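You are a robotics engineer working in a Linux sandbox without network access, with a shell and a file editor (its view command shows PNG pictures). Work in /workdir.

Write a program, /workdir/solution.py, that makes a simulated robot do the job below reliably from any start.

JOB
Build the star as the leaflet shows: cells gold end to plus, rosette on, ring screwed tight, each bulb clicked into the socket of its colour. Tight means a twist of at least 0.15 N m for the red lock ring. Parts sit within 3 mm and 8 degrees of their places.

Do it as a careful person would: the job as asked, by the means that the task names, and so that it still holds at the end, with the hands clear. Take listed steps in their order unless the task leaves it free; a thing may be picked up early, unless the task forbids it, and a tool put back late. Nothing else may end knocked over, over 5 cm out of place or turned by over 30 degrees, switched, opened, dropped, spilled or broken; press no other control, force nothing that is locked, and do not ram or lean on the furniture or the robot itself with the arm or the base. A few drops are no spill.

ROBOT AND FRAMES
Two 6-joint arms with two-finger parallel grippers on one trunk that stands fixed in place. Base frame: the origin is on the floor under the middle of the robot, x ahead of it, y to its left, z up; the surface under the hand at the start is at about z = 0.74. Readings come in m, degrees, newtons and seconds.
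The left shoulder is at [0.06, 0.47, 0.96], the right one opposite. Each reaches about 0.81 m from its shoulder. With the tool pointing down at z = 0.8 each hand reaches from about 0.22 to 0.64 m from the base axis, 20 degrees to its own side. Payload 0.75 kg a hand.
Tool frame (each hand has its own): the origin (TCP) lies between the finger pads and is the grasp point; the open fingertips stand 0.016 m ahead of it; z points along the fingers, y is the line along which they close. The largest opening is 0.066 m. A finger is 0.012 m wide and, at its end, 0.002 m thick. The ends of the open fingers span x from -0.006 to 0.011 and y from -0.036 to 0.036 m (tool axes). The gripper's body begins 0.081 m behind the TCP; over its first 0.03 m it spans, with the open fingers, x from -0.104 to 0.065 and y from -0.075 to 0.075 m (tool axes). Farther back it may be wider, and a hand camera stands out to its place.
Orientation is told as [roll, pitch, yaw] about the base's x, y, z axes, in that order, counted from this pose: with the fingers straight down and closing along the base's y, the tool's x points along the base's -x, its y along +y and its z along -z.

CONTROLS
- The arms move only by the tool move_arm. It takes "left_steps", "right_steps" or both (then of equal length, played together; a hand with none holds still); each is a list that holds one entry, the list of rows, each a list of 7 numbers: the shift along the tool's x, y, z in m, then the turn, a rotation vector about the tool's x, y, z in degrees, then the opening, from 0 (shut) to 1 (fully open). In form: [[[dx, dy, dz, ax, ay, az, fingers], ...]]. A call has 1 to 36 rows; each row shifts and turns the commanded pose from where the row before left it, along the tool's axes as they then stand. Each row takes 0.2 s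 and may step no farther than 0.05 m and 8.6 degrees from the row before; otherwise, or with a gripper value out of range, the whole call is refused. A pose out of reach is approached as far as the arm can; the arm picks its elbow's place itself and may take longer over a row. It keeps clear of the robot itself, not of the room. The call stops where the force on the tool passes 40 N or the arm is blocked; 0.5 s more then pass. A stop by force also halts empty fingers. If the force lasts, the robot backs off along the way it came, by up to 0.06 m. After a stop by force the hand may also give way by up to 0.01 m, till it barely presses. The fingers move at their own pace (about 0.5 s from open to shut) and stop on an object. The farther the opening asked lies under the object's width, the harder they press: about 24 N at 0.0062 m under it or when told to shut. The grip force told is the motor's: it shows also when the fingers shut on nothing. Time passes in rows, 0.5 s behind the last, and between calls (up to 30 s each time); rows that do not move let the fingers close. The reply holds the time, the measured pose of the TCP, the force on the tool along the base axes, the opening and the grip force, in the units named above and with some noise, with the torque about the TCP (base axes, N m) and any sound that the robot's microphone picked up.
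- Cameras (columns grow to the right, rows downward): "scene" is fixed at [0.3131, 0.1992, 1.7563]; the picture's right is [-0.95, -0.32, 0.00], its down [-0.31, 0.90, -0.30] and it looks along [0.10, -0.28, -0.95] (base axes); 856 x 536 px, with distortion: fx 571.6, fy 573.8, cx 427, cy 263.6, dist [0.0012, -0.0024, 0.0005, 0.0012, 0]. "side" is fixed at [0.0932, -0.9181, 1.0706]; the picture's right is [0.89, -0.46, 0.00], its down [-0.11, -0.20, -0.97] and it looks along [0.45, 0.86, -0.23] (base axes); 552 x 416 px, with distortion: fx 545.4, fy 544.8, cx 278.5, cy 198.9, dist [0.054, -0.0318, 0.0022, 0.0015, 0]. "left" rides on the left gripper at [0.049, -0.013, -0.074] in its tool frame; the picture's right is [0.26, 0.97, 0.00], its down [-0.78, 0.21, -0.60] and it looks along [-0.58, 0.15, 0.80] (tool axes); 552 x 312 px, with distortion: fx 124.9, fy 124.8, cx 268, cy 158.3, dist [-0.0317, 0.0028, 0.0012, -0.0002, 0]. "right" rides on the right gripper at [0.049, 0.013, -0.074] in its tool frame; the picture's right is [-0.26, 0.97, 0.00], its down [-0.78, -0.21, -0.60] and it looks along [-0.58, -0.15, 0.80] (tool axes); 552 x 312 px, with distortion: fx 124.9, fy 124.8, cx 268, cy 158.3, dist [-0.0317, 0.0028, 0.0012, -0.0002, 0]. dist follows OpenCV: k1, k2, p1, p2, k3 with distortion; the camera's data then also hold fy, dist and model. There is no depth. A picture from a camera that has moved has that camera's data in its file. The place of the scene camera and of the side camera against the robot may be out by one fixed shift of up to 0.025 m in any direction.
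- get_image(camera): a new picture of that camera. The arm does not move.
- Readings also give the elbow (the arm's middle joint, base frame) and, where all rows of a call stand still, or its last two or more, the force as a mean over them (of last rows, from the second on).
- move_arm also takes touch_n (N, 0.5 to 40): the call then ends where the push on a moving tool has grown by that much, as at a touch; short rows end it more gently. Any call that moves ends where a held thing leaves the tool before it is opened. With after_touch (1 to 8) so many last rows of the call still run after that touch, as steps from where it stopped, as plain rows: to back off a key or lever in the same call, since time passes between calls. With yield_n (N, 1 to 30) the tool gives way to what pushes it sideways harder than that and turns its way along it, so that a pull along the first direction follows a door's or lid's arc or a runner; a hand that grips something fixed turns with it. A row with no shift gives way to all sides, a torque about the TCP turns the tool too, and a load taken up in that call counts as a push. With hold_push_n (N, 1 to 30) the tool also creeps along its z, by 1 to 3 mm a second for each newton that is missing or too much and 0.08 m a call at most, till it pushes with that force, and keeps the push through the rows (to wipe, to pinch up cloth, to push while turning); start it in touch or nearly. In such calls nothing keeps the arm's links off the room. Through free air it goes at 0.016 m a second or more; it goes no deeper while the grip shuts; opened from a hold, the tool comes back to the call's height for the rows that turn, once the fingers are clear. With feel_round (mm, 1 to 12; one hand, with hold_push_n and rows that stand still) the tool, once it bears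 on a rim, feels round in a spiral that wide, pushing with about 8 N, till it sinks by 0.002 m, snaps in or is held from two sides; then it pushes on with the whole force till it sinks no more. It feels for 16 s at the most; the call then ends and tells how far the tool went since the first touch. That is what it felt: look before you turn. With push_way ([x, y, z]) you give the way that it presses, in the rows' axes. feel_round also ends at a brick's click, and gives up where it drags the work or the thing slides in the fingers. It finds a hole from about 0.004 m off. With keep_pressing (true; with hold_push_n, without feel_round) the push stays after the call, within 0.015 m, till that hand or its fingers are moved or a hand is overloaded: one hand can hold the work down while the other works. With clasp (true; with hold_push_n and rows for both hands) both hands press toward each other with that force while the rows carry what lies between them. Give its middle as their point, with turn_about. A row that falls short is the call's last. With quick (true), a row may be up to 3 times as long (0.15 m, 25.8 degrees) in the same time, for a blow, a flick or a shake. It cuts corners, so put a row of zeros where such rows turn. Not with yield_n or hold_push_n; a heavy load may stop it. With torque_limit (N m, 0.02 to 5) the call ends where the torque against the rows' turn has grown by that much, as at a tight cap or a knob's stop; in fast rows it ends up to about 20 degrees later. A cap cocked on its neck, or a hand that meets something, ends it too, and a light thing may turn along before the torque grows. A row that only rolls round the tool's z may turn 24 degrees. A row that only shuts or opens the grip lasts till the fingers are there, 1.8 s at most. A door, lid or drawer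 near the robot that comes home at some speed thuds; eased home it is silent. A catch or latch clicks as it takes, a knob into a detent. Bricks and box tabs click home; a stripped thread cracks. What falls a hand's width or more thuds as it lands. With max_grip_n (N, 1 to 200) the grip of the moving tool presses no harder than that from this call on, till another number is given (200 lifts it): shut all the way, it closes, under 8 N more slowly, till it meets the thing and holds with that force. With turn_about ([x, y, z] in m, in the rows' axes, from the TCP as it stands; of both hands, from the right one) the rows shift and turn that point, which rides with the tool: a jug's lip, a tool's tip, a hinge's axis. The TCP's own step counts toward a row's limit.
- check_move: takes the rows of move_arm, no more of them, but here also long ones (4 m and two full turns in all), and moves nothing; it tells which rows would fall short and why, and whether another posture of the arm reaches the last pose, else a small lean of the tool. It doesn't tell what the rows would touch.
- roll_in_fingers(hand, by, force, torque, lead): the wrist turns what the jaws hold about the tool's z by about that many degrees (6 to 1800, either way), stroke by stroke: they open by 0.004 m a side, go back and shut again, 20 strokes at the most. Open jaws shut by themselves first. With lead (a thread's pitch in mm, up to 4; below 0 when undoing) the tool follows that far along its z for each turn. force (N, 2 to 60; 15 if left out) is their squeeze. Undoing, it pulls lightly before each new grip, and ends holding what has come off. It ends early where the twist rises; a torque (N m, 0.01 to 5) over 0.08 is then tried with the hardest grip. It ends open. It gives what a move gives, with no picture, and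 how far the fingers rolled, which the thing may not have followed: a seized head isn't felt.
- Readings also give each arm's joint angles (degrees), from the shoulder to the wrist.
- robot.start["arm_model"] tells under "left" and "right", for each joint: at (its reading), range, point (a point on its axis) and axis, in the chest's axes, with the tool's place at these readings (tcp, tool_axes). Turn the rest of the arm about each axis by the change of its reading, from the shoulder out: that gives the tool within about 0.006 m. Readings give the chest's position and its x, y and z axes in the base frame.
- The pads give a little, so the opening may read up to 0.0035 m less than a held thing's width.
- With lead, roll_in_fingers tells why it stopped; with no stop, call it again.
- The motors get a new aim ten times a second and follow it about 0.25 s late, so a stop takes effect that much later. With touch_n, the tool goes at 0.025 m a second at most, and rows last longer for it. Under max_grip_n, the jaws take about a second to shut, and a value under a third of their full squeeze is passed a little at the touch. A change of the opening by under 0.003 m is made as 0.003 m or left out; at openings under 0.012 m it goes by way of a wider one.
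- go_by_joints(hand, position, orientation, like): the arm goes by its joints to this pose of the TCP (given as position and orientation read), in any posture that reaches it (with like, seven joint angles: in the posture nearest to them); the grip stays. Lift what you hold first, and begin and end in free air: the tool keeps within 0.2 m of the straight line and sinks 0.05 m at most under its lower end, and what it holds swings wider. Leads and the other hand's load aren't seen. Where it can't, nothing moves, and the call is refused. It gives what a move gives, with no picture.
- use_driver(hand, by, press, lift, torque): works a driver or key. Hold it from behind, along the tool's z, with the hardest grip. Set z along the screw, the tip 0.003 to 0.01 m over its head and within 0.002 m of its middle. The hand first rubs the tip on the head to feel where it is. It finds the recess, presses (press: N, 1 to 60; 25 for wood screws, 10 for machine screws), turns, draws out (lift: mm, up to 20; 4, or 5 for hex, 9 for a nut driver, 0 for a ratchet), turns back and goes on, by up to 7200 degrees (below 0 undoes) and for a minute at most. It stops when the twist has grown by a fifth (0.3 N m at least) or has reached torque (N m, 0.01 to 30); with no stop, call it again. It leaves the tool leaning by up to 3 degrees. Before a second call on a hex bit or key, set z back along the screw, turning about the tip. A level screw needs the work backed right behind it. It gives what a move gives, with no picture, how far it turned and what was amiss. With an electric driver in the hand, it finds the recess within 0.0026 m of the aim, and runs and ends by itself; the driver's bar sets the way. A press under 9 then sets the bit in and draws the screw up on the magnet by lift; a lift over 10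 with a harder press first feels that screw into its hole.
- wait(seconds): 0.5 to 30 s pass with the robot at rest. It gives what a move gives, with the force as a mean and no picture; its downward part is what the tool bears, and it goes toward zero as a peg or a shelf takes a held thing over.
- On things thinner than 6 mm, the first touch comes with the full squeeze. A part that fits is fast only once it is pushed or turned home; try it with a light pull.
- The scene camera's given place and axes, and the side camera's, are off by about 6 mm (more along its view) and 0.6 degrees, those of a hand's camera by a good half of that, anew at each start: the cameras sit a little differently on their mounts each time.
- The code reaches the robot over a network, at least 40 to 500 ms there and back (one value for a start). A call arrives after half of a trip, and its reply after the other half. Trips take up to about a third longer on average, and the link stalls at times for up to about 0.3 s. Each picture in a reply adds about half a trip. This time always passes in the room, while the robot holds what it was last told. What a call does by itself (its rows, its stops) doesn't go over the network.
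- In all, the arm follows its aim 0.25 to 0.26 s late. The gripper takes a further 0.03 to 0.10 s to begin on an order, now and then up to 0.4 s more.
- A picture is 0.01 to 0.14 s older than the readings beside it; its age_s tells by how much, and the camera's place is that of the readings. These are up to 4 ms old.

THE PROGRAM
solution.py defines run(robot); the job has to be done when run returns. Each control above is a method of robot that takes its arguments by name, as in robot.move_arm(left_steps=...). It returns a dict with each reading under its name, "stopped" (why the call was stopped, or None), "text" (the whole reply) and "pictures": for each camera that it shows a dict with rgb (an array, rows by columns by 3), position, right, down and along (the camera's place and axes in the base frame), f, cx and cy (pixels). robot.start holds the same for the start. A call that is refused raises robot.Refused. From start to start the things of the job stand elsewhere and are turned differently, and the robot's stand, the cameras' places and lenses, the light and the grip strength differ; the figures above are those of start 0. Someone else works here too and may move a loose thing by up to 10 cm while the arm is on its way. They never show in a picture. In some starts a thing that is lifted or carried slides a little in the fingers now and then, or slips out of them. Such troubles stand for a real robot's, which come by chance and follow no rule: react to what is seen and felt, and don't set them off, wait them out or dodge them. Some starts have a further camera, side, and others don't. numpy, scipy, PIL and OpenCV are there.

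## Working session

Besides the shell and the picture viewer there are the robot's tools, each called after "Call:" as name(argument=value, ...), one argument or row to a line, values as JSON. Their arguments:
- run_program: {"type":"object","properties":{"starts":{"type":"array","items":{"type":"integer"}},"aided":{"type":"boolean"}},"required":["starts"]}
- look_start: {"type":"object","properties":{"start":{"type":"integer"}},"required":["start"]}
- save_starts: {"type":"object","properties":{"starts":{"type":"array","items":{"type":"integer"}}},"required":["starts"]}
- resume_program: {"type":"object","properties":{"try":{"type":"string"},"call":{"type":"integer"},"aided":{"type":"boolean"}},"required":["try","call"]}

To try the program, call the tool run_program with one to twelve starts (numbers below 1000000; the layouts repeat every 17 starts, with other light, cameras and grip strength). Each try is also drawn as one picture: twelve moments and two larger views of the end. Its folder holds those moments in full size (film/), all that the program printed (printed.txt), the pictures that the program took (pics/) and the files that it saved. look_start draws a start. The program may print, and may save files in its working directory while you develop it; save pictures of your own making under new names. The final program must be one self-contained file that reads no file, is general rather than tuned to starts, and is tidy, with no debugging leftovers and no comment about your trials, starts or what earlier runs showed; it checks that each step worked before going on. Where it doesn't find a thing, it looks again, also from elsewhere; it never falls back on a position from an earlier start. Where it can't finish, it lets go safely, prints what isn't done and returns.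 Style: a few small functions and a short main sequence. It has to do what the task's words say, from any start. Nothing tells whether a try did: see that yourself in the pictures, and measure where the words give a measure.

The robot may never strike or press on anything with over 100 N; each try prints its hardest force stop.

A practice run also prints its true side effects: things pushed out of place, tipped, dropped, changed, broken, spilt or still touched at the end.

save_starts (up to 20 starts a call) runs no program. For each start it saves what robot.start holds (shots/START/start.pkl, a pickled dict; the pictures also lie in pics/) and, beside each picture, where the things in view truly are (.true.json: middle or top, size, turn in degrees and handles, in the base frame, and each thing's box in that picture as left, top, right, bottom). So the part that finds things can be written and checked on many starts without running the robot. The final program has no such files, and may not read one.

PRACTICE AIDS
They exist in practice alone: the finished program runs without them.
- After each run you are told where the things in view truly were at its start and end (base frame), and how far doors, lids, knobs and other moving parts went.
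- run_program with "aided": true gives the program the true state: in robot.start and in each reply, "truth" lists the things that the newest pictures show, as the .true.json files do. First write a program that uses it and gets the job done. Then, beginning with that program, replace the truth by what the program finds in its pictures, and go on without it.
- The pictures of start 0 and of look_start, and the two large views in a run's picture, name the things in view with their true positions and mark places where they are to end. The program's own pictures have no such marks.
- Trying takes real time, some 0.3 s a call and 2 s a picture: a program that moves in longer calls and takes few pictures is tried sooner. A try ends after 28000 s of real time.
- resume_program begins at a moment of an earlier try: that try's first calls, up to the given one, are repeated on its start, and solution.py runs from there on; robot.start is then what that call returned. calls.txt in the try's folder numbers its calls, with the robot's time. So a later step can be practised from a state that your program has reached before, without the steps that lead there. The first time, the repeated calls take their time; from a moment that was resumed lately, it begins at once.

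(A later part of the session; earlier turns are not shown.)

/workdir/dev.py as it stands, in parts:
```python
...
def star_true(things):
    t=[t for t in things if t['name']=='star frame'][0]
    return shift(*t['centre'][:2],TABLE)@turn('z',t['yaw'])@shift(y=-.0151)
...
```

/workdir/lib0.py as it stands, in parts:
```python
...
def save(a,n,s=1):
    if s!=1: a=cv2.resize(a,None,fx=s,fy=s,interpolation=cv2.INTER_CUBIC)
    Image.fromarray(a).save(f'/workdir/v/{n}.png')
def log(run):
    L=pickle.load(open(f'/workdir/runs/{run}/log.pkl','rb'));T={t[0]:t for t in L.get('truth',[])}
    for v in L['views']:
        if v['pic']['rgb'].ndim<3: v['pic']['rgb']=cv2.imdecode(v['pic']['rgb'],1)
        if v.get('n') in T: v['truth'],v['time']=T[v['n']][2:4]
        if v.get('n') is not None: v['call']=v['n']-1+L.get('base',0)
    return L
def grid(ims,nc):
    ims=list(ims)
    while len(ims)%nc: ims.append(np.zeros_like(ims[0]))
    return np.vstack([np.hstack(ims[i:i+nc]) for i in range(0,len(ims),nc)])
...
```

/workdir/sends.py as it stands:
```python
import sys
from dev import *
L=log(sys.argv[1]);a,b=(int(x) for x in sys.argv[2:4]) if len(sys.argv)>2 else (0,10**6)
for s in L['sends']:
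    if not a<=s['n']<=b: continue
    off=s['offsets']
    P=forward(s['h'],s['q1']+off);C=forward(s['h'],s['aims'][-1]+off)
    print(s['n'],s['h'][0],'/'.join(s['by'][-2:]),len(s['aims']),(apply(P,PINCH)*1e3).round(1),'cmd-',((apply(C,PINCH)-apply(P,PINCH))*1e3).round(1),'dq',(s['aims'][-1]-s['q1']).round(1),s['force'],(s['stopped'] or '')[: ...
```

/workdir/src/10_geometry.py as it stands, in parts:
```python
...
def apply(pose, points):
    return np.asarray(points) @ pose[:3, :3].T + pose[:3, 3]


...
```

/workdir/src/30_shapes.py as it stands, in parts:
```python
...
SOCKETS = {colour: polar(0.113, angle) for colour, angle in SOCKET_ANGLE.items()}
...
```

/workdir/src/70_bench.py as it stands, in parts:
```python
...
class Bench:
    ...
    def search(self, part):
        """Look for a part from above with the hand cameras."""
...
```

Call:
run_program(
  starts=[0,1,2,3],
  aided=true,
)

```text
start 0: the program ran to its end; ended at 1086 s after 450 calls; force stops 0; side effects: none; picture: runs/034_start0/film.png
truly, at the start (base frame, m): star frame middle [0.594, -0.065, 0.771], turned 179.0 degrees; gold rosette middle [0.713, 0.17, 0.746], turned 95.0 degrees; green bulb middle [0.405, -0.199, 0.751], turned 11.0 degrees; white bulb middle [0.593, -0.486, 0.751], turned 21.0 degrees; red bulb middle [0.423, -0.294, 0.751], turned -116.0 degrees; orange bulb middle [0.725, -0.36, 0.751], turned -97.0 degrees; blue bulb middle [0.346, -0.365, 0.751], turned -121.0 degrees; yellow bulb middle [0.692, -0.272, 0.751], turned -1.0 degrees; penlight cell middle [0.332, 0.161, 0.747], turned 37.0 degrees; penlight cell middle [0.388, 0.214, 0.747], turned 108.0 degrees; red lock ring middle [0.574, 0.287, 0.746], turned 98.0 degrees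; bulb holder middle [0.56, -0.35, 0.749], turned -90.0 degrees; cell rest middle [0.52, 0.19, 0.744], turned -90.0 degrees
truly, at the end (base frame, m): star frame middle [0.422, -0.01, 0.771], turned 146.0 degrees; gold rosette middle [0.43, 0.002, 0.783], turned -105.0 degrees; green bulb middle [0.535, 0.041, 0.787], turned -66.0 degrees; white bulb middle [0.43, 0.002, 0.822], turned -40.0 degrees; red bulb middle [0.368, -0.091, 0.787], turned -14.0 degrees; orange bulb middle [0.322, 0.032, 0.787], turned -36.0 degrees; blue bulb middle [0.425, 0.114, 0.787], turned -134.0 degrees; yellow bulb middle [0.424, -0.194, 0.751], turned 89.0 degrees; penlight cell middle [0.407, -0.031, 0.765], turned 147.0 degrees; penlight cell middle [0.452, 0.035, 0.766], turned 147.0 degrees; red lock ring middle [0.43, 0.002, 0.796], turned 111.0 degrees
Trouble: the star frame is not where it was.
Trouble: the cell is not where it was.
Trouble: the green bulb is not where it was.
Trouble: the yellow bulb is not where it was.
Trouble: the yellow bulb is not where it was.
Trouble: the yellow bulb is not where it was.
Trouble: the yellow bulb is not where it was.
Trouble: the yellow bulb is not where it was.
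Trouble: the yellow bulb is not where it was.
Not done: ['yellow bulb']

start 1: the program ran to its end; ended at 1510 s after 619 calls; force stops 1, the hardest at 40 N; side effects: none; picture: runs/034_start1/film.png
truly, at the start (base frame, m): star frame middle [0.604, 0.086, 0.771], turned -82.0 degrees; gold rosette middle [0.676, 0.345, 0.746], turned -103.0 degrees; green bulb middle [0.644, -0.358, 0.751], turned 12.0 degrees; white bulb middle [0.33, -0.012, 0.751], turned 10.0 degrees; red bulb middle [0.34, -0.257, 0.751], turned -159.0 degrees; orange bulb middle [0.329, -0.12, 0.751], turned -93.0 degrees; blue bulb middle [0.625, -0.133, 0.751], turned -140.0 degrees; yellow bulb middle [0.444, -0.367, 0.751], turned 155.0 degrees; penlight cell middle [0.307, 0.244, 0.747], turned -173.0 degrees; penlight cell middle [0.431, 0.463, 0.747], turned 76.0 degrees; red lock ring middle [0.51, 0.51, 0.746], turned 63.0 degrees; bulb holder middle [0.51, -0.2, 0.749], turned -90.0 degrees; cell rest middle [0.47, 0.34, 0.744], turned -90.0 degrees
truly, at the end (base frame, m): star frame middle [0.436, 0.03, 0.771], turned -74.0 degrees; gold rosette middle [0.422, 0.026, 0.783], turned -76.0 degrees; green bulb middle [0.317, 0.065, 0.787], turned -36.0 degrees; white bulb middle [0.422, 0.026, 0.822], turned -163.0 degrees; red bulb middle [0.548, 0.086, 0.758], turned 34.0 degrees; orange bulb middle [0.293, -0.045, 0.751], turned 176.0 degrees; blue bulb middle [0.646, -0.132, 0.751], turned -121.0 degrees; yellow bulb middle [0.426, 0.138, 0.787], turned -145.0 degrees; penlight cell middle [0.461, 0.037, 0.766], turned -75.0 degrees; penlight cell middle [0.384, 0.015, 0.766], turned -76.0 degrees; red lock ring middle [0.422, 0.026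, 0.796], turned -123.0 degrees; cell rest middle [0.47, 0.34, 0.744], turned -90.0 degrees
Trouble: the left hand was stopped in row 5 (left hand): the held thing left the tool; the commanded pose is now the measured one.
Trouble: the white bulb is not where it was.
Trouble: the red bulb did not go into its seat.
Trouble: the right hand was stopped in row 4 (right hand): the force on the tool passed its limit at 40 N (the readings are from after the stop); the commanded pose is now the measured one.
Trouble: the red bulb is not where it was.
Trouble: the red bulb is not where it was.
Trouble: the red bulb is not where it was.
Trouble: the red bulb is not where it was.
Trouble: the orange bulb did not go into its seat.
Trouble: the orange bulb is not where it was.
Trouble: the orange bulb is not where it was.
Trouble: the orange bulb is not where it was.
Trouble: the orange bulb is not where it was.
Trouble: the orange bulb is not where it was.
Trouble: the green bulb did not go into its seat.
Trouble: the blue bulb is out of reach.
Trouble: the blue bulb is out of reach.
Trouble: the blue bulb is out of reach.
Trouble: the blue bulb is out of reach.
Trouble: the blue bulb is out of reach.
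Trouble: the blue bulb is out of reach.
Not done: ['orange bulb', 'red bulb', 'blue bulb']

start 2: the program ran to its end; ended at 774 s after 372 calls; force stops 0; side effects: none; picture: runs/034_start2/film.png
truly, at the start (base frame, m): star frame middle [0.528, -0.041, 0.771], turned 180.0 degrees; gold rosette middle [0.661, 0.193, 0.746], turned -178.0 degrees; green bulb middle [0.599, -0.23, 0.751], turned 163.0 degrees; white bulb middle [0.677, -0.239, 0.751], turned 96.0 degrees; red bulb middle [0.328, -0.367, 0.751], turned -58.0 degrees; orange bulb middle [0.396, -0.236, 0.751], turned -145.0 degrees; blue bulb middle [0.298, -0.248, 0.751], turned 14.0 degrees; yellow bulb middle [0.634, -0.343, 0.751], turned -95.0 degrees; penlight cell middle [0.28, 0.167, 0.747], turned -33.0 degrees; penlight cell middle [0.496, 0.155, 0.753], turned -98.0 degrees; red lock ring middle [0.561, 0.36, 0.746], turned -111.0 degrees; cell rest middle [0.473, 0.159, 0.744], turned -98.0 degrees
truly, at the end (base frame, m): star frame middle [0.418, -0.024, 0.771], turned 152.0 degrees; gold rosette middle [0.425, -0.011, 0.783], turned -150.0 degrees; green bulb middle [0.525, 0.038, 0.787], turned -75.0 degrees; white bulb middle [0.425, -0.012, 0.822], turned -169.0 degrees; red bulb middle [0.373, -0.111, 0.787], turned -48.0 degrees; orange bulb middle [0.315, 0.007, 0.787], turned -75.0 degrees; blue bulb middle [0.409, 0.099, 0.787], turned -130.0 degrees; yellow bulb middle [0.533, -0.517, 0.751], turned 105.0 degrees; penlight cell middle [0.443, 0.024, 0.765], turned 153.0 degrees; penlight cell middle [0.406, -0.047, 0.765], turned 153.0 degrees; red lock ring middle [0.425, -0.012, 0.796], turned -29.0 degrees; bulb holder middle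 [0.51, -0.35, 0.749], turned -90.0 degrees
Trouble: the yellow bulb is not where it was.
Trouble: the yellow bulb is not where it was.
Trouble: the yellow bulb is not where it was.
Trouble: the yellow bulb is not where it was.
Trouble: the yellow bulb is not where it was.
Trouble: the yellow bulb is not where it was.
Not done: ['yellow bulb']

start 3: the program ran to its end; ended at 575 s after 264 calls; force stops 0; side effects: none; picture: runs/034_start3/film.png
truly, at the start (base frame, m): star frame middle [0.461, -0.05, 0.771], turned 173.0 degrees; gold rosette middle [0.699, 0.26, 0.746], turned 61.0 degrees; green bulb middle [0.358, -0.336, 0.751], turned 20.0 degrees; white bulb middle [0.655, -0.263, 0.751], turned -73.0 degrees; red bulb middle [0.318, -0.426, 0.751], turned -65.0 degrees; orange bulb middle [0.635, -0.356, 0.751], turned -164.0 degrees; blue bulb middle [0.472, -0.518, 0.751], turned 113.0 degrees; yellow bulb middle [0.419, -0.352, 0.751], turned 169.0 degrees; penlight cell middle [0.363, 0.227, 0.747], turned 113.0 degrees; penlight cell middle [0.457, 0.185, 0.753], turned -122.0 degrees; red lock ring middle [0.504, 0.316, 0.746], turned 176.0 degrees; bulb holder middle [0.51, -0.35, 0.749], turned -90.0 degrees; cell rest middle [0.437, 0.197, 0.744], turned -122.0 degrees
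truly, at the end (base frame, m): star frame middle [0.424, -0.029, 0.771], turned 149.0 degrees; gold rosette middle [0.43, -0.017, 0.783], turned 163.0 degrees; green bulb middle [0.358, -0.336, 0.751], turned 20.0 degrees; white bulb middle [0.412, -0.195, 0.751], turned 145.0 degrees; red bulb middle [0.318, -0.426, 0.751], turned -65.0 degrees; orange bulb middle [0.635, -0.356, 0.751], turned -164.0 degrees; blue bulb middle [0.472, -0.518, 0.751], turned 113.0 degrees; yellow bulb middle [0.419, -0.352, 0.751], turned 169.0 degrees; penlight cell middle [0.451, 0.017, 0.765], turned 149.0 degrees; penlight cell middle [0.41, -0.051, 0.765], turned 149.0 degrees; red lock ring middle [0.431, -0.017, 0.797], turned -11.0 degrees; bulb holder middle [0.51, -0.35, 0.749], turned -90.0 degrees
Trouble: the white bulb is not where it was.
Trouble: the white bulb is not where it was.
Trouble: the white bulb is not where it was.
Trouble: the white bulb is not where it was.
Trouble: the white bulb is not where it was.
Trouble: the white bulb is not where it was.
Not done: ['white bulb', 'orange bulb', 'red bulb', 'yellow bulb', 'green bulb', 'blue bulb']
```

```bash
cd /workdir && grep -v kept runs/034_start0/notes.txt | cut -c1-190 | sed 's/  */ /g' | head -150
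```

```text
[0] ===== 1 get_ready t 0.0 0.0
[32] ===== 2 slide_star t 48.6 86.2
[33] slide [590.7 -56.6 178.6] [ 405. 10. -151.7] []
[33] grip star frame right (60, 35, 0) 0.026 1.5
[36] TROUBLE the star frame is not where it was
[41] slide [532.8 6.5 178.9] [405. 10. 144.3] []
[41] grip cell left (180, 0, 0) 0.014 2.0
[44] TROUBLE the cell is not where it was
[49] slide [532.8 6.5 178.9] [405. 10. 144.3] []
[49] grip cell left (180, 0, 0) 0.014 2.0
[55] down [ 1.4 0.5 -2.4 0.7 -0.2 -0. ] [-0.4 0.3 -0.1]
[58] in hand 0.46 [ 3. -0.2 -2.5 0.5 -3.5 0. ] 0.0128
[58] carry 0.0 [450. 280. 747.]
[60] in hand 0.5 [ 0.2 -0.1 0.1 -0.4 -0. 0. ] 0.0128
[67] grip star frame left (320, 25, 0) 0.026 1.3
[73] down [ 0.3 -0.5 1.3 0.1 0.1 0. ] [ 0.1 -0.9 1.1]
[108] slid [-1.3 -1.8 1. 0. 0. 7.1]
[108] cal 24 rms [0.35 0.48 0.42 0.15 0.12 0.07] max [0.7 1.6 0.8 0.4 0.3 0.2] z 740.0 [array([ 1.5, -0.5, 0.3, -4.7, 1. , 4. ]), array([-0.1, -0.1, 0.7, -1.7, 1.6, 0.9])]
[108] ===== 3 install cell t 242.1 281.3
[109] plan cell 3.5
[109] grip cell left (180, 15, 0) 0.014 2.6
[115] down [ 2.5 -1.8 -3. 1.9 -0.1 -0. ] [-0.4 0.7 -0.4]
[118] in hand 0.33 [-0.4 -0.3 -1.1 0.4 0.8 -0. ] 0.0128
[118] carry 0.9 [388. -24.4 763.9]
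[120] in hand 0.5 [-2.4 0.2 1.3 -0.3 -1. -0. ] 0.0128
[120] hover [-0.2 -0.2 1.1 0. -0.2 0. ]
[122] settled [-0.6 -0.2 8.6]
[123] pressed [ 1.2 -0.9 -2.7] ['the left tool went since the first touch: [0.0008, -0.0001, -0.0068]', 'heard: snap', 'stopped in row 3 (left hand): it sank and bears again, or is held fr
[127] seat 0.52 [ 0.3 1.3 -1.1 2.8 2.8 -0. ]
[127] ===== 4 install cell t 320.4 281.3
[129] plan cell 2.7
[129] grip cell left (180, 0, 0) 0.014 2.0
[135] down [ 1.6 1.1 0.2 0. -0.2 -0. ] [ 0.2 -0.3 1. ]
[138] in hand 0.54 [ 2.6 -0.3 -1.7 1. 2.3 0. ] 0.0128
[138] carry 0.8 [426.1 45.7 764.3]
[140] in hand 0.52 [ 0.7 -0.7 -0.4 0.4 0.3 -0. ] 0.0128
[140] hover [-0. 0.2 0.8 0.1 0.2 0.1]
[142] settled [-1.1 2.1 7.7]
[143] pressed [ 1.8 -1.2 -6.9] ['the left tool went since the first touch: [0.0004, -0.0007, -0.0051]', 'heard: snap', 'stopped in row 3 (left hand): it sank and bears again, or is held fr
[147] seat 0.54 [-1.8 -2.1 -0. -6.3 3.9 0. ]
[147] ===== 5 install rosette t 359.2 281.3
[149] plan rosette 4.7
[149] grip rosette left (340, 45, 0) 0.0446 3.9
[155] down [-2.1 1.1 0.2 0.2 0.5 -0.1] [-0.2 -0.2 0.1]
[158] in hand 0.4 [-0.6 0.3 -1.4 -0. -2.1 0. ] 0.0428
[158] carry 0.7 [405.9 11.4 776.4]
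[160] in hand 0.36 [ 0.1 -0.3 -2.9 -0.1 2.2 0.1] 0.0428
[160] hover False
[163] settled [ 0.6 1.2 26.2]
[164] pressed [ 0. 1.2 -4.1] ['the left tool went since the first touch: [-0.0017, 0.0009, -0.0038]']
[168] seat 0.55 [ 0.4 -0.9 0.8 -0. -0.5 0. ]
[168] ===== 6 install ring t 415.6 281.3
[170] plan ring 1.0
[170] grip ring left (0, 0, 0) 0.0404 1.0
[176] down [-2. -0.8 0.6 0. -0.4 0. ] [0.6 0.5 0.7]
[179] in hand 0.81 [ 1. -0.1 2.2 0. -1.9 -0. ] 0.0386
[179] carry 0.0 [405.6 12.1 789.5]
[181] in hand 0.59 [-0.1 -0.1 0. 0.3 0.3 0. ] 0.0386
[181] hover [ 0.2 0. 0.8 0. -0.4 -0.1]
[183] settled [ 0.8 -0.1 16.9]
[184] pressed [-0.7 0.1 4.2] ['the left tool went since the first touch: [-0.0016, 0.0002, -0.0045]']
[188] seat 0.73 [ 1. -0.4 -0.8 -2.3 -0.7 -0.1]
[188] ===== 7 tighten t 468.1 281.3
[193] tighten left [ -53. 53. 43. -0. 84. -135.] [-0. -0.4 57.8 -0. -0. -0. ]
[198] stroke [-0.8 -0.8 76.6] 135.0 0.02 []
[204] stroke [-3.5 0.5 71.7] 139.0 0.07 []
[210] stroke [-7.9 1.8 68.5] 139.0 0.13 []
[216] stroke [-13.5 3.4 67.9] 58.0 -0.1 ['stopped in row 21 (left hand): the torque grew by the amount asked']
[217] twist [-14.4 4.3 67.8] 59.5 0.07 [-11.8, 15.1, 18.1] []
[218] twist [-15.3 4.7 67.7] 61.3 0.22 [-1.8, 0.5, 17.4] []
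[219] twist [-15.4 4.6 67.7] 64.1 0.15 [-4.9, 4.4, 15.8] []
[220] twist [-15.4 4.7 67.7] 66.6 0.14 [-2.4, 0.0, 18.5] []
[221] twist [-15.5 4.8 67.8] 68.8 0.2 [-14.3, 18.2, 13.7] []
[222] twist [-15.6 4.9 67.8] 71.6 0.16 [-19.2, 26.0, 13.8] []
[223] twist [-15.8 5. 67.8] 73.7 0.22 [-7.5, 8.9, 16.8] []
[224] twist [-15.8 5. 67.7] 76.6 0.19 [-2.5, 0.1, 18.3] []
[225] twist [-15.7 5. 67.8] 78.7 0.26 [5.8, -10.4, 16.9] []
[226] twist [-16.1 5.1 67.9] 81.5 0.17 [-1.9, -0.1, 21.8] []
[227] twist [-16.1 5.1 68. ] 84.0 0.11 [-9.4, 10.2, 14.7] []
[228] twist [-16.3 5.2 67.9] 86.4 0.22 [-1.1, -1.8, 20.2] []
[234] stroke [-18.3 7.1 68.6] -68.0 -0.12 ['stopped in row 8 (left hand): the torque grew by the amount asked']
[235] twist [-20.4 7.8 68.3] -66.5 0.07 [-19.0, 24.9, 15.5] []
[236] twist [-20.8 7.9 68.4] -64.7 0.22 [-13.4, 15.6, 15.2] []
[237] twist [-21.5 8.1 68.4] -62.2 0.26 [0.6, -2.7, 18.6] []
[238] twist [-21.4 8.2 68.5] -60.4 0.4 [-13.6, 16.7, 14.1] []
[241] ===== 8 install white bulb t 596.1 281.3
[243] plan white bulb 2.9
[243] grip white bulb right (0, -35, 0) 0.023 1.5
[249] down [-0.6 3.2 2.7 1.4 -0.3 0. ] [-0.7 0.3 -1.3]
[252] in hand 0.4 [-0.4 0. 0.6 0.6 -3. 0. ] 0.0213
[252] carry 1.3 [422.2 -6.8 823. ]
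[254] in hand 0.17 [-1.4 -0.4 0.2 -1.8 -2. -0. ] 0.0213
[254] hover [ 0.7 0.6 0.2 -0.3 -0.3 -0.1]
[256] settled [-0.2 -1.5 12.3]
[257] pressed [ 1.1 -0.4 1.4] ['the right tool went since the first touch: [0.0007, -0.0009, -0.0016]', 'heard: snap', 'stopped in row 3 (right hand): it sank and bears again, or is held 
[261] seat 0.3 [-2.2 1.5 3.1 0.6 0.7 -0. ]
[261] ===== 9 install green bulb t 602.4 639.5
[263] plan green bulb 6.4
[263] grip green bulb right (180, 45, -10) 0.023 4.0
[266] TROUBLE the green bulb is not where it was
[271] plan green bulb 6.1
[271] grip green bulb right (0, -30, -10) 0.023 3.2
[277] down [-0.1 0.9 1.3 -0.8 -0. 0. ] [-1.4 0.1 -0.2]
[280] in hand 0.46 [-1.2 0.4 0.2 -1.8 -0.5 0. ] 0.0214
[280] carry 2.9 [527.8 33.3 787.6]
[282] in hand 0.43 [-0.6 -0.7 -0.2 -1.4 -2. -0. ] 0.0214
[282] hover False
[285] settled [-0.1 -0.4 14.2]
[286] pressed [2.4 3.8 1.6] ['the right tool went since the first touch: [0.0009, 0.0012, -0.0016]', 'heard: snap', 'stopped in row 3 (right hand): it sank and bears again, or is held from
[290] seat 0.27 [ 0.5 -1. 0.2 1.3 -0.8 0. ]
[290] ===== 10 install blue bulb t 602.4 704.1
[292] plan blue bulb 2.9
[292] grip blue bulb right (0, -40, 0) 0.023 1.6
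[298] down [-0. 0.1 -2.6 -0.2 -0.1 -0. ] [-0.8 0.1 0.1]
[301] in hand 0.7 [-0.2 0.1 -0.5 1.3 -1.8 0. ] 0.0213
[301] carry 1.2 [417.5 107. 787.1]
[303] in hand 0.48 [ 0.3 -0.4 0.1 -1.9 0.6 -0. ] 0.0213
[303] hover False
[306] settled [-0.8 -0.2 14.6]
[307] pressed [1.4 1.2 3. ] ['the right tool went since the first touch: [0.0005, 0.001, -0.0016]', 'heard: snap', 'stopped in row 3 (right hand): it sank and bears again, or is held from 
[311] seat 0.54 [-1.3 -2.2 3.3 1.7 -1. 0. ]
[311] ===== 11 install yellow bulb t 602.4 745.2
[313] plan yellow bulb inf
[313] detour 4.7
[313] grip yellow bulb right (180, -30, 10) 0.023 3.0
[319] down [ 0.1 3.4 0.2 -0.8 -0.3 0. ] [-0.3 -0.1 -0.4]
[322] in hand 0.62 [ 0.4 0.2 0.3 -0.4 -2.5 0. ] 0.0213
[322] carry 0.3 [ 410. -200. 751.5]
[324] in hand 0.63 [-0.3 -0.1 -0.2 -0.8 0.9 0. ] 0.0213
[331] plan yellow bulb 3.3
[331] grip yellow bulb right (180, 45, 0) 0.023 2.3
[334] TROUBLE the yellow bulb is not where it was
[339] plan yellow bulb 3.3
[339] grip yellow bulb right (180, 45, 0) 0.023 2.3
[342] TROUBLE the yellow bulb is not where it was
[347] plan yellow bulb 3.4
[347] grip yellow bulb right (180, 45, 0) 0.023 2.4
[350] TROUBLE the yellow bulb is not where it was
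[355] plan yellow bulb 3.4
[355] grip yellow bulb right (180, 45, 0) 0.023 2.4
[358] TROUBLE the yellow bulb is not where it was
[363] plan yellow bulb 3.4
[363] grip yellow bulb right (180, 45, 0) 0.023 2.4
[366] TROUBLE the yellow bulb is not where it was
[371] plan yellow bulb 3.3
[371] grip yellow bulb right (180, 45, 0) 0.023 2.3
[374] TROUBLE the yellow bulb is not where it was
[378] ===== 12 install orange bulb t 602.4 914.9
[379] plan orange bulb inf
[379] detour 4.4
```

```bash
cd /workdir && cat > nv.py <<'E'
"""nv.py RUN a b [regex]: compact notes"""
import sys,re
a,b=(int(x) for x in sys.argv[2:4]) if len(sys.argv)>3 else (0,10**6)
for l in open(f'/workdir/runs/{sys.argv[1]}/notes.txt'):
    m=re.match(r'\[(\d+)\]',l)
    if not m or not a<=int(m[1])<=b or 'kept' in l: continue
    if len(sys.argv)>4 and not re.search(sys.argv[4],l): continue
    l=re.sub(r' +',' ',l).replace('[ ','[').replace(' ]',']')
    l=re.sub(r"'the \w+ tool went since the first touch: ",'',l);l=re.sub(r"stopped in row \d+ \(\w+ hand\): ",'',l).replace('it sank and bears again, or is held from two sides','sank').replace('; the commanded pose is now the measured one','')
    print(l.rstrip()[:170])
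E
python3 nv.py 034_start1 300 520 | head -90
```

```text
[301] in hand 0.41 [0.4 -0.1 0.4 0.7 3.2 0.] 0.0212
[301] hover False
[304] settled [0.3 -0.8 12.]
[305] pressed [-0.6 4.4 -0.4] [[-0.0014, 0.0004, -0.0124]', 'sank']
[306] TROUBLE the red bulb did not go into its seat
[306] carry 0.5 [333.5 -260.4 750.4]
[309] in hand 0.68 [-0.5 -0.8 2.8 0.4 6.6 -0.] 0.0213
[319] plan red bulb 3.6
[319] grip red bulb right (0, -40, 0) 0.023 1.6
[325] down [-0.7 -2.1 -0.6 2.7 -0.5 -0.] [-2.3 -0.6 -0.7]
[328] in hand 0.63 [-1.3 0.8 0.5 -0.2 -6.8 0.] 0.0215
[328] carry 2.1 [518. 60.3 788.]
[330] in hand 0.3 [0.9 0.1 -0.1 0.3 -4.3 -0.] 0.0215
[330] hover False
[333] settled [-0.3 -0.8 12.9]
[334] pressed [0.8 6.6 9.3] [[0.0003, 0.0055, -0.0028]']
[335] carry 2.1 [518. 60.3 788.]
[337] in hand 0.43 [1.5 0.2 2.9 -1.2 0.3 -0.] 0.0213
[337] hover False
[340] settled [-0.2 -0.5 13.]
[341] pressed [-0.7 10.2 1.4] [[-0.0028, 0.0052, -0.0111]', 'sank']
[342] TROUBLE the right hand was the force on the tool passed its limit at 40 N (the readings are from after the stop)
[342] carry inf [331.4 -256.7 751.4]
[347] plan red bulb 1.2
[347] grip red bulb left (0, 15, 0) 0.023 1.1
[350] TROUBLE the red bulb is not where it was
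[355] plan red bulb 2.8
[355] grip red bulb left (180, 45, 0) 0.023 1.8
[358] TROUBLE the red bulb is not where it was
[363] plan red bulb 2.8
[363] grip red bulb left (180, 45, 0) 0.023 1.8
[366] TROUBLE the red bulb is not where it was
[371] plan red bulb 2.8
[371] grip red bulb left (180, 45, 0) 0.023 1.8
[374] TROUBLE the red bulb is not where it was
[378] ===== 10 install yellow bulb t 923.6 845.2
[379] plan yellow bulb 3.0
[379] grip yellow bulb right (0, -40, 0) 0.023 1.7
[385] down [1. -3.6 1.2 -0.7 -0.2 -0.] [-2.2 0.6 -1.]
[388] in hand 0.57 [-0.7 0.4 0.9 -0.1 -3.9 0.] 0.0213
[388] carry 1.2 [404.6 126.9 787.7]
[391] in hand 0.37 [3.6 -0.1 -2.6 -1.1 -1.8 -0.] 0.0215
[391] hover False
[394] settled [0.3 0.2 13.9]
[395] pressed [2.8 2.6 4.4] [[0.0003, 0.0009, -0.0095]', 'stops so far: 1, the hardest at 40 N', 'sank']
[396] carry 1.1 [404.5 126.8 787.7]
[398] in hand 0.41 [1.3 0. -0.1 -0.8 5.1 0.] 0.0213
[398] hover False
[401] settled [-1.3 0.3 12.7]
[402] pressed [1.3 1.4 2.4] [[0.0001, 0.0004, -0.0023]', 'heard: snap', 'stops so far: 1, the hardest at 40 N', 'sank']
[406] seat 0.44 [0.1 1.1 3.4 -4.9 1. -0.1]
[406] ===== 11 install orange bulb t 923.6 973.3
[408] plan orange bulb inf
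[408] detour 4.2
[408] grip orange bulb left (0, 0, 0) 0.023 1.0
[414] down [-1.9 2.1 1.5 -7.2 -0.4 0.] [1.5 -1. 0.9]
[417] in hand 0.48 [0.9 0.3 -1.1 -2.3 -4.7 -0.] 0.0212
[417] carry 1.6 [290. -40. 751.5]
[420] in hand 0.41 [1.6 -0.7 1.1 -0.1 -1.9 -0.] 0.0212
[427] plan orange bulb 3.6
[427] grip orange bulb right (0, -40, -10) 0.023 2.4
[433] down [-2.9 -0.3 0.7 3. -0.6 -0.] [0.2 0.2 0.]
[436] in hand 0.46 [0.7 0.1 0.2 -2. -2.5 -0.] 0.0211
[436] carry 1.1 [486.6 -69.5 787.8]
[439] in hand 0.11 [-0. -0.1 0.6 0.1 1.3 0.] 0.0211
[439] hover [-1.1 -3. -0.6 -0.2 0.3 0.2]
[441] settled [-0.7 -1.5 11.7]
[442] pressed [4.9 -8.1 4.] [[0.004, -0.01, -0.0082]', 'stops so far: 1, the hardest at 40 N', 'sank']
[443] carry 1.1 [483.9 -69.4 786.5]
[445] in hand 0.05 [-0.1 1.2 3.1 -1.2 -0.1 0.] 0.0202
[445] hover False
[450] settled [15.1 10.6 53.3]
[451] pressed [25.1 20.6 -18.7] ['stops so far: 1, the hardest at 40 N']
[452] carry 1.1 [486.9 -69.5 786.6]
[455] in hand 0.02 [0.5 1.1 0. -0.9 0.4 0.] 0.0202
[455] hover False
[460] settled [2. 79.4 4.3]
[461] pressed [2. 81.3 5.3] ['stops so far: 1, the hardest at 40 N']
[462] TROUBLE the orange bulb did not go into its seat
[462] carry 1.3 [288.9 -41.6 754.1]
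[465] in hand 0.22 [2.4 -1.4 5.9 -2.9 1. -0.] 0.0198
[475] plan orange bulb 3.4
[475] grip orange bulb right (180, 45, 10) 0.023 2.5
[478] TROUBLE the orange bulb is not where it was
[483] plan orange bulb 3.5
[483] grip orange bulb right (180, 45, 10) 0.023 2.5
[486] TROUBLE the orange bulb is not where it was
[491] plan orange bulb 3.5
[491] grip orange bulb right (180, 45, 10) 0.023 2.5
[494] TROUBLE the orange bulb is not where it was
```

```bash
cd /workdir && cat > hv.py <<'E'
"""hv.py name RUN:call ... : hand views with truth overlays"""
import sys
from dev import *
ims=[];C={}
for a in sys.argv[2:]:
    r,c=a.split(':');L=C.setdefault(r,None) or log(r);C[r]=L
    v=min((v for v in L['views'] if v.get('call') is not None and v['h']!='scene'),key=lambda v:abs(v['call']-int(c)))
    im=cv2.resize(v['pic']['rgb'][:,56:496],None,fx=1.7,fy=1.7,interpolation=cv2.INTER_CUBIC);cv2.putText(im,f"{r[-7:]} {v['call']} {v['by']} {v['tag']}",(5,18),0,.55,(0,255,0),1);ims.append(im)
save(grid(ims,2),sys.argv[1])
E
python3 hv.py a 034_start0:266 034_start0:334 034_start0:282 034_start0:303
```

```text
(no output)
```

View /workdir/v/a.png

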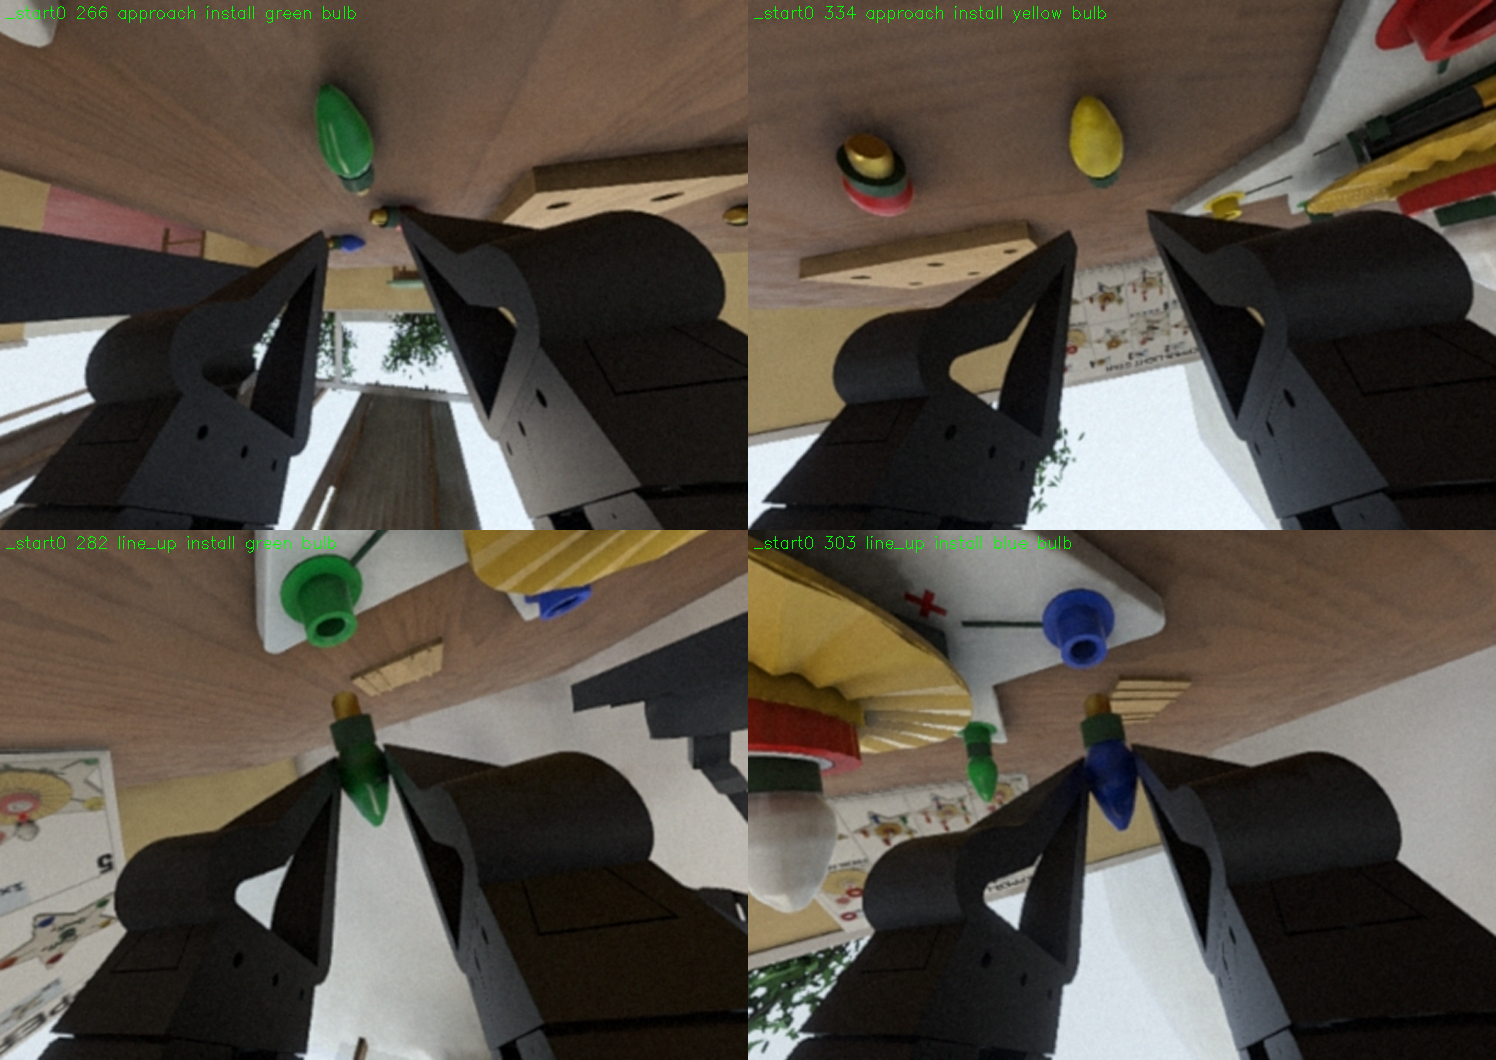

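```bash
cd /workdir && python3 nv.py 034_start1 262 301; cat > t.py <<'E'
from dev import *
L=log('034_start1')
for v in L['views']:
    if 275<=v.get('call',0)<=345 or 385<=v['call']<=465:
        T=v['truth'];nm=v['tag'].split(' ',1)[1]
        b=[t for t in T if t['name']==nm];s=[t for t in T if t['name']=='star frame']
        if s: so=apply(star_true(T),SOCKETS[nm.split()[0]])
        print(v['call'],v['h'],v['by'],b and (b[0]['centre'],b[0]['yaw'],b[0].get('tilt')),s and (so[:2]*1e3).round(1),s and s[0].get('tilt'))
print(b)
E
python3 t.py
```

```text
[262] settled [-0.4 -1.8 14.9]
[263] pressed [9.3 -2. 10.6] [[0.0073, 0.001, -0.0024]']
[264] carry 1.1 [408.6 15.9 823.4]
[266] in hand 0.17 [-1.4 0.7 3.6 0.2 0.4 0.] 0.0213
[266] hover False
[269] settled [0.2 -1.9 16.6]
[270] pressed [2. -2.6 -0.6] [[-0.0011, 0.0005, -0.0107]', 'heard: snap', 'sank']
[274] seat 0.19 [1.1 0.2 2.7 -0.3 -1.4 0.]
[274] ===== 9 install red bulb t 677.4 286.4
[276] plan red bulb 3.3
[276] grip red bulb right (0, -40, 0) 0.023 1.6
[282] down [1.4 -2.1 -1.2 -2.4 -0.1 -0.] [-2.1 -0.1 -1.2]
[285] in hand 0.59 [-1.2 0.6 0.5 1.5 -0.3 0.] 0.0212
[285] carry 1.6 [514.7 56.5 787.5]
[287] in hand 0.38 [0.4 -0.4 -0. -1.7 -1.3 0.] 0.0212
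[287] hover False
[290] settled [-0.6 -1.2 13.1]
[291] pressed [-0.7 3. 1.9] [[-0.0009, 0.0001, -0.0089]', 'sank']
[292] carry 1.6 [514.7 56.6 787.5]
[294] in hand 0.4 [-0.5 0.6 0.9 -0.2 4.3 0.] 0.0212
[294] hover False
[297] settled [0.3 -0.4 13.6]
[298] pressed [-1.8 2.8 1.7] [[-0.0015, 0.0008, -0.0105]', 'sank']
[299] carry 2.0 [515.4 58.3 787.6]
[301] in hand 0.41 [0.4 -0.1 0.4 0.7 3.2 0.] 0.0212
[301] hover False
276 scene overview ([0.34, -0.257, 0.751], -159.0, 95) [517.8  54.7] 0
279 right approach ([0.34, -0.257, 0.751], -159.0, 95) [517.8  54.7] 0
285 right pick ([0.339, -0.258, 0.786], -159.0, 94) [517.8  54.7] 0
287 right line_up ([0.52, 0.059, 0.821], -79.0, 1) [517.8  54.7] 0
288 scene line_up ([0.52, 0.059, 0.821], -79.0, 1) [517.8  54.7] 0
294 right line_up ([0.523, 0.06, 0.84], -85.0, 6) [518.1  57.3] 0
295 scene line_up ([0.523, 0.06, 0.841], -85.0, 6) [518.1  57.3] 0
301 right line_up ([0.524, 0.063, 0.842], -85.0, 6) [520.1  58.3] 0
302 scene line_up ([0.524, 0.063, 0.843], -85.0, 6) [520.1  58.3] 0
309 right lay_down ([0.344, -0.257, 0.792], -130.0, 104) [521.1  58.3] 0
319 scene overview ([0.338, -0.254, 0.751], 161.0, 84) [521.1  58.3] 0
322 right approach ([0.338, -0.254, 0.751], 161.0, 84) [521.1  58.3] 0
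328 right pick ([0.337, -0.253, 0.786], 154.0, 84) [521.1  58.3] 0
330 right line_up ([0.525, 0.064, 0.822], -85.0, 3) [521.1  58.3] 0
331 scene line_up ([0.525, 0.064, 0.822], -85.0, 3) [521.1  58.3] 0
337 right line_up ([0.518, 0.066, 0.804], -83.0, 2) [521.1  58.3] 0
338 scene line_up ([0.518, 0.066, 0.805], -83.0, 2) [521.1  58.3] 0
388 right pick ([0.444, -0.365, 0.787], 152.0, 92) [407.3 125.7] 0
391 right line_up ([0.411, 0.132, 0.816], -133.0, 0) [407.3 125.7] 0
392 scene line_up ([0.411, 0.131, 0.815], -133.0, 0) [407.3 125.7] 0
398 right line_up ([0.412, 0.132, 0.836], -139.0, 6) [410.1 128.1] 0
399 scene line_up ([0.412, 0.132, 0.837], -139.0, 6) [410.1 128.1] 0
406 right install ([0.412, 0.129, 0.787], -139.0, 0) [412.  129.4] 0
408 scene overview ([0.541, 0.434, 0.751], 47.0, 84) [489.  -71.2] 0
411 left approach ([0.541, 0.434, 0.751], 47.0, 84) [489.  -71.2] 0
417 left pick ([0.541, 0.435, 0.785], 48.0, 84) [489.  -71.2] 0
420 left lay_down ([0.293, -0.039, 0.781], -179.0, 90) [489.  -71.2] 0
427 scene overview ([0.295, -0.039, 0.751], 172.0, 84) [489.  -71.2] 0
430 right approach ([0.295, -0.039, 0.751], 172.0, 84) [489.  -71.2] 0
436 right pick ([0.301, -0.04, 0.784], 174.0, 85) [489.  -71.2] 0
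439 right line_up ([0.492, -0.068, 0.821], -27.0, 9) [489.  -71.2] 0
445 right line_up ([0.506, -0.063, 0.85], -93.0, 31) [489.  -71.2] 0
446 scene line_up ([0.506, -0.063, 0.85], -93.0, 31) [489.  -71.2] 0
455 right line_up ([0.498, -0.001, 0.79], -24.0, 45) [491.6 -69.2] 0
456 scene line_up ([0.498, -0.001, 0.79], -24.0, 45) [491.6 -69.2] 0
465 right lay_down ([0.291, -0.041, 0.751], 171.0, 84) [487.6 -72.2] 0
[{'name': 'orange bulb', 'centre': [0.291, -0.041, 0.751], 'size': [0.023, 0.023, 0.06], 'yaw': 171.0, 'tilt': 84, 'foot_top_z': [0.733, 0.77]}]
```

```bash
cd /workdir && cat > hv.py <<'E'
"""hv.py name RUN:call ... : hand views, middle part enlarged"""
import sys
from dev import *
ims=[];C={}
for a in sys.argv[2:]:
    r,c=a.split(':');L=C.setdefault(r,None) or log(r);C[r]=L
    v=min((v for v in L['views'] if v.get('call') is not None and v['h']!='scene'),key=lambda v:abs(v['call']-int(c)))
    im=cv2.resize(v['pic']['rgb'][10:190,200:340],None,fx=2.8,fy=2.8,interpolation=cv2.INTER_CUBIC);cv2.putText(im,f"{r[-7:]} {v['call']} {v['by']} {v['tag'][8:]}",(5,18),0,.5,(0,255,0),1);ims.append(im)
save(grid(ims,4),sys.argv[1])
E
python3 hv.py a 034_start1:436 034_start1:439 034_start1:266 034_start0:254 034_start1:287 034_start1:294 034_start1:391 034_start1:328
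```

```text
(no output)
```

View /workdir/v/a.png

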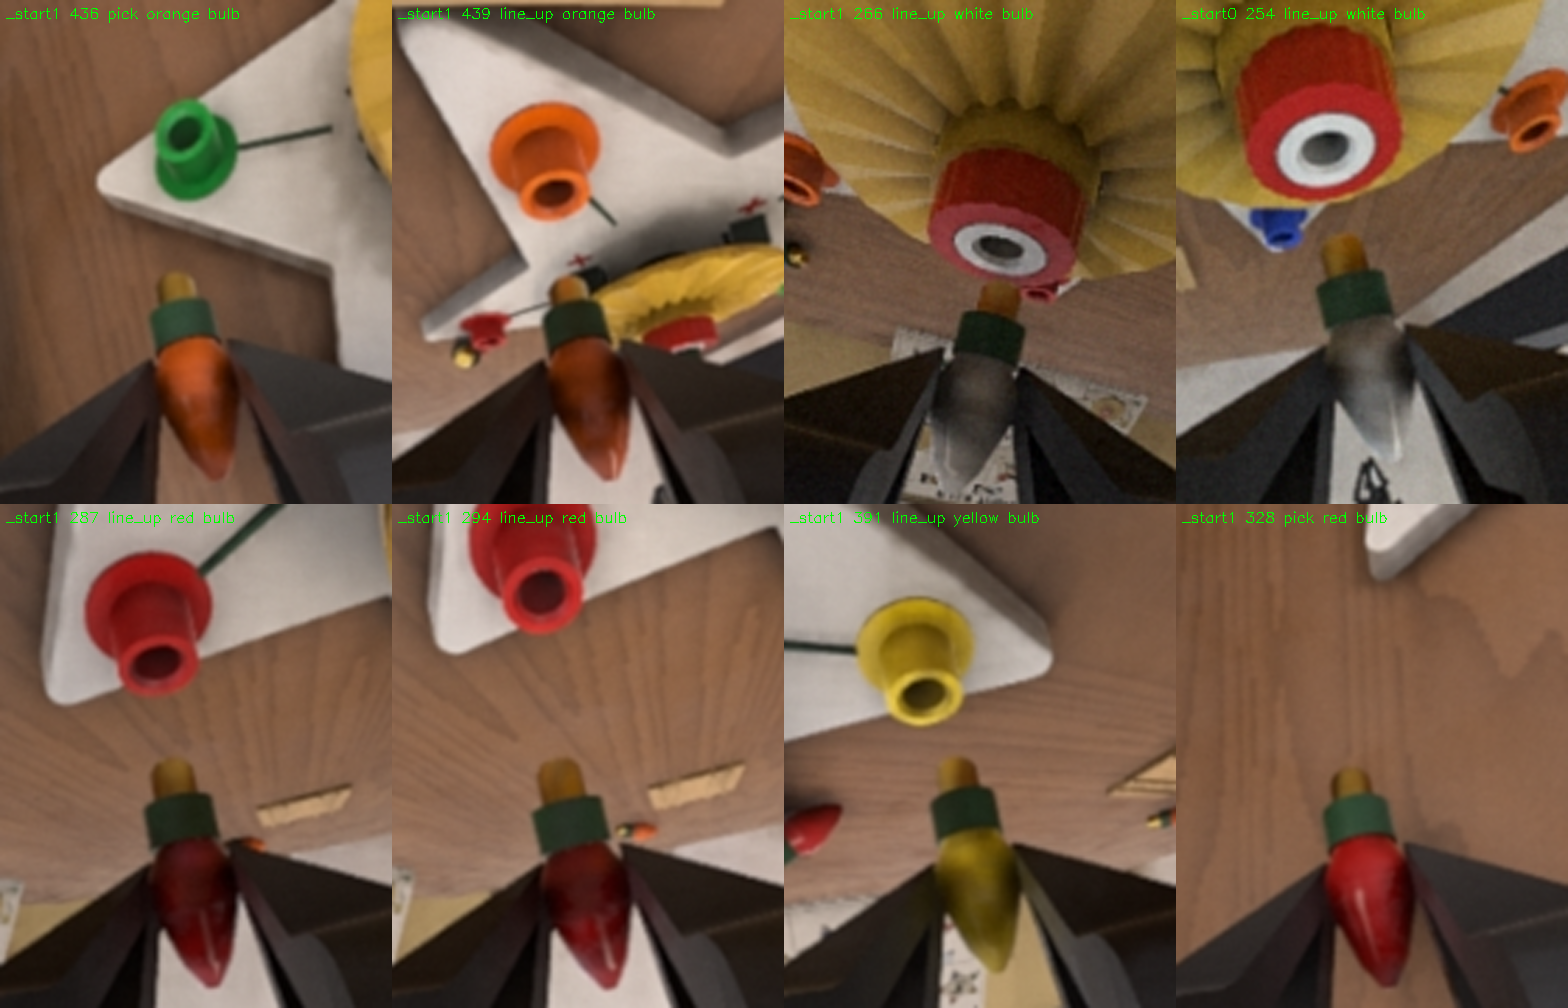

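```bash
cd /workdir && python3 sends.py 034_start1 331 346; python3 nv.py 034_start1 0 262 'TROUBLE|=====|slid|stroke|cal' | cut -c1-150; python3 nv.py 034_start2 0 999 'stroke|slid' ; python3 nv.py 034_start3 0 999 'stroke|slid|twist'
```

```text
331 r push_home/descend 1 [519.4  60.7 810.6] cmd- [3.  0.6 6.3] dq [-0.1 -0.5  0.1  0.4 -0.5 -0.2] [7.0, 4.2, 3.0]  2.2
332 r push_home/descend 1 [518.5  60.7 800.5] cmd- [0.9 3.2 7.4] dq [ 0.1 -0.4 -0.1  0.7 -0.4 -0.4] [2.7, 1.5, 3.1]  1.1
333 r push_home/press 3 [519.2  67.2 796.9] cmd- [ 0.3 -3.3 10.9] dq [-0.3 -1.1 -0.2 -1.4  2.   1.3] [-16.4, -16.0, 13.1]  17.6
334 r line/follow 4 [512.5  69.9 799.4] cmd- [11.6  1.8 56.5] dq [-0.7 -3.8 -2.3 -2.2  2.8  3. ] [19.6, 15.6, -8.0]  1.7
335 r line/follow 4 [511.9  63.7 803.2] cmd- [15.1  2.1 64.9] dq [-0.8 -4.1 -3.  -1.8  2.7  2.5] [-3.8, -2.3, -6.7]  1.7
338 r push_home/descend 1 [519.2  58.8 805.6] cmd- [ 3.8  2.7 13.1] dq [-0.1 -0.5 -1.1  0.3  0.4  0.5] [-19.4, -15.4, 3.9]  2.2
339 r push_home/descend 1 [518.6  59.4 797.7] cmd- [ 3.1  4.9 12.5] dq [ 0.2 -0.5 -0.8  0.3 -0.4 -0.1] [-16.1, -12.9, 4.5]  1.1
340 r push_home/press 3 [517.4  68.1 786. ] cmd- [ 4.3 -3.8 24.2] dq [-0.4 -0.9 -4.4 -7.7  5.5  7.1] [10.2, 8.1, -1.1] stopped in row 3 (right hand): it sank a 18.7
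341 r line/follow 4 [519.3  68.5 808.6] cmd- [ 3.3  4.5 36.1] dq [ 0.1 -3.1  0.2 -0.1  0.2  0.4] [-2.2, -1.8, 3.6] stopped in row 4 (right hand): the force 1.7
342 r let_go/release 1 [519.2  68.5 807.4] cmd- [ 5.   4.  26.2] dq [ 0.  -1.9 -0.4 -0.1 -0.1  0.2] [10.6, 8.3, -3.5]  1.1
343 r release/fingers 1 [518.6  68.  807.3] cmd- [ 5.6  4.6 26.3] dq [ 0.  -1.9 -0.4  0.2 -0.4 -0.1] [-13.6, -10.9, 0.5]  1.2
344 r line/follow 5 [519.4  68.  841.4] cmd- [ 6.7  3.8 45.4] dq [-0.2 -3.4 -0.4  0.4 -0.   0.1] [-4.6, -2.5, -6.7]  1.9
345 r travel/follow 24 [ 247.4 -600.6  993.3] cmd- [-1.5  2.5  4.5] dq [ 0.5 -1.4  0.2 -0.3  0.2  1. ] [9.1, -4.7, 2.5]  5.6
[0] ===== 1 get_ready t 0.0 0.0
[32] ===== 2 slide_star t 48.3 84.1
[33] slide [586.4 86.3 -82.] [405. 25. -62.9] ['white bulb', 'orange bulb']
[110] slid [-0.3 3. 0.4 0. 0. -2.1]
[110] cal 24 rms [0.64 0.52 0.42 0.14 0.2 0.1] max [1.5 1.1 0.7 0.2 0.5 0.2] z 740.0 [array([-0.2, 0.1, -0.3, 0.9, 1.9, 0.1]), array([0.8, 0.3, 0.2, -
[110] ===== 3 install cell t 247.7 286.4
[129] ===== 4 install cell t 322.5 286.4
[149] ===== 5 install rosette t 368.5 286.4
[159] TROUBLE the left hand was the held thing left the tool
[183] ===== 6 install ring t 445.7 286.4
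[203] ===== 7 tighten t 497.8 286.4
[213] stroke [0.4 -0.3 78.5] 134.0 0.1 []
[219] stroke [3.4 1. 75.8] 135.0 0.05 []
[225] stroke [6.6 1.8 72.5] 135.0 0.1 []
[231] stroke [10.5 1.8 68.6] 134.0 -0.24 ['the torque grew by the amount asked']
[237] ===== 8 install white bulb t 591.2 286.4
[243] TROUBLE the white bulb is not where it was
[32] ===== 2 slide_star t 42.1 75.0
[33] slide [530.9 -26.8 179.6] [405. 10. 152.3] []
[74] slid [-3.4 1.6 0.1 0. 0. 7.2]
[166] stroke [-1. -0.4 78.5] 134.0 0.07 []
[172] stroke [-6.1 1.9 78.1] 133.0 0.03 []
[178] stroke [-11.5 4.3 74.5] 133.0 0.04 []
[184] stroke [-17.2 7.3 69.9] 133.0 0.11 []
[190] stroke [-17. 8.1 72.5] -133.0 -0.14 ['the torque grew by the amount asked']
[32] ===== 2 slide_star t 44.6 78.2
[33] slide [460.9 -35.7 173.3] [405. 10. 152.3] []
[74] slid [-5.2 0.9 0.2 0. 0. 3.6]
[170] stroke [0.4 -0.2 75.1] 135.0 0.01 []
[176] stroke [-5.6 1.8 71.4] 138.0 0.03 []
[182] stroke [-13. 4.6 68.5] 138.0 0.06 []
[188] stroke [-18.8 6.5 67.8] 20.0 -0.15 ['the torque grew by the amount asked']
[189] twist [-22.3 8.3 67.9] 21.2 -0.01 [-18.4, 24.9, 14.7] []
[190] twist [-22.9 8.5 67.9] 23.3 0.14 [-13.5, 19.9, 15.5] []
[191] twist [-23.2 8.7 67.8] 25.7 0.19 [-14.0, 18.6, 14.6] []
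[192] twist [-23.6 9.3 68.] 27.9 0.25 [-2.6, 3.5, 16.8] []
[193] twist [-23.7 9.3 68.1] 30.6 0.25 [-6.4, 8.6, 14.7] []
[194] twist [-23.9 9.3 68.2] 32.9 0.31 [5.9, -6.5, 15.9] []
```

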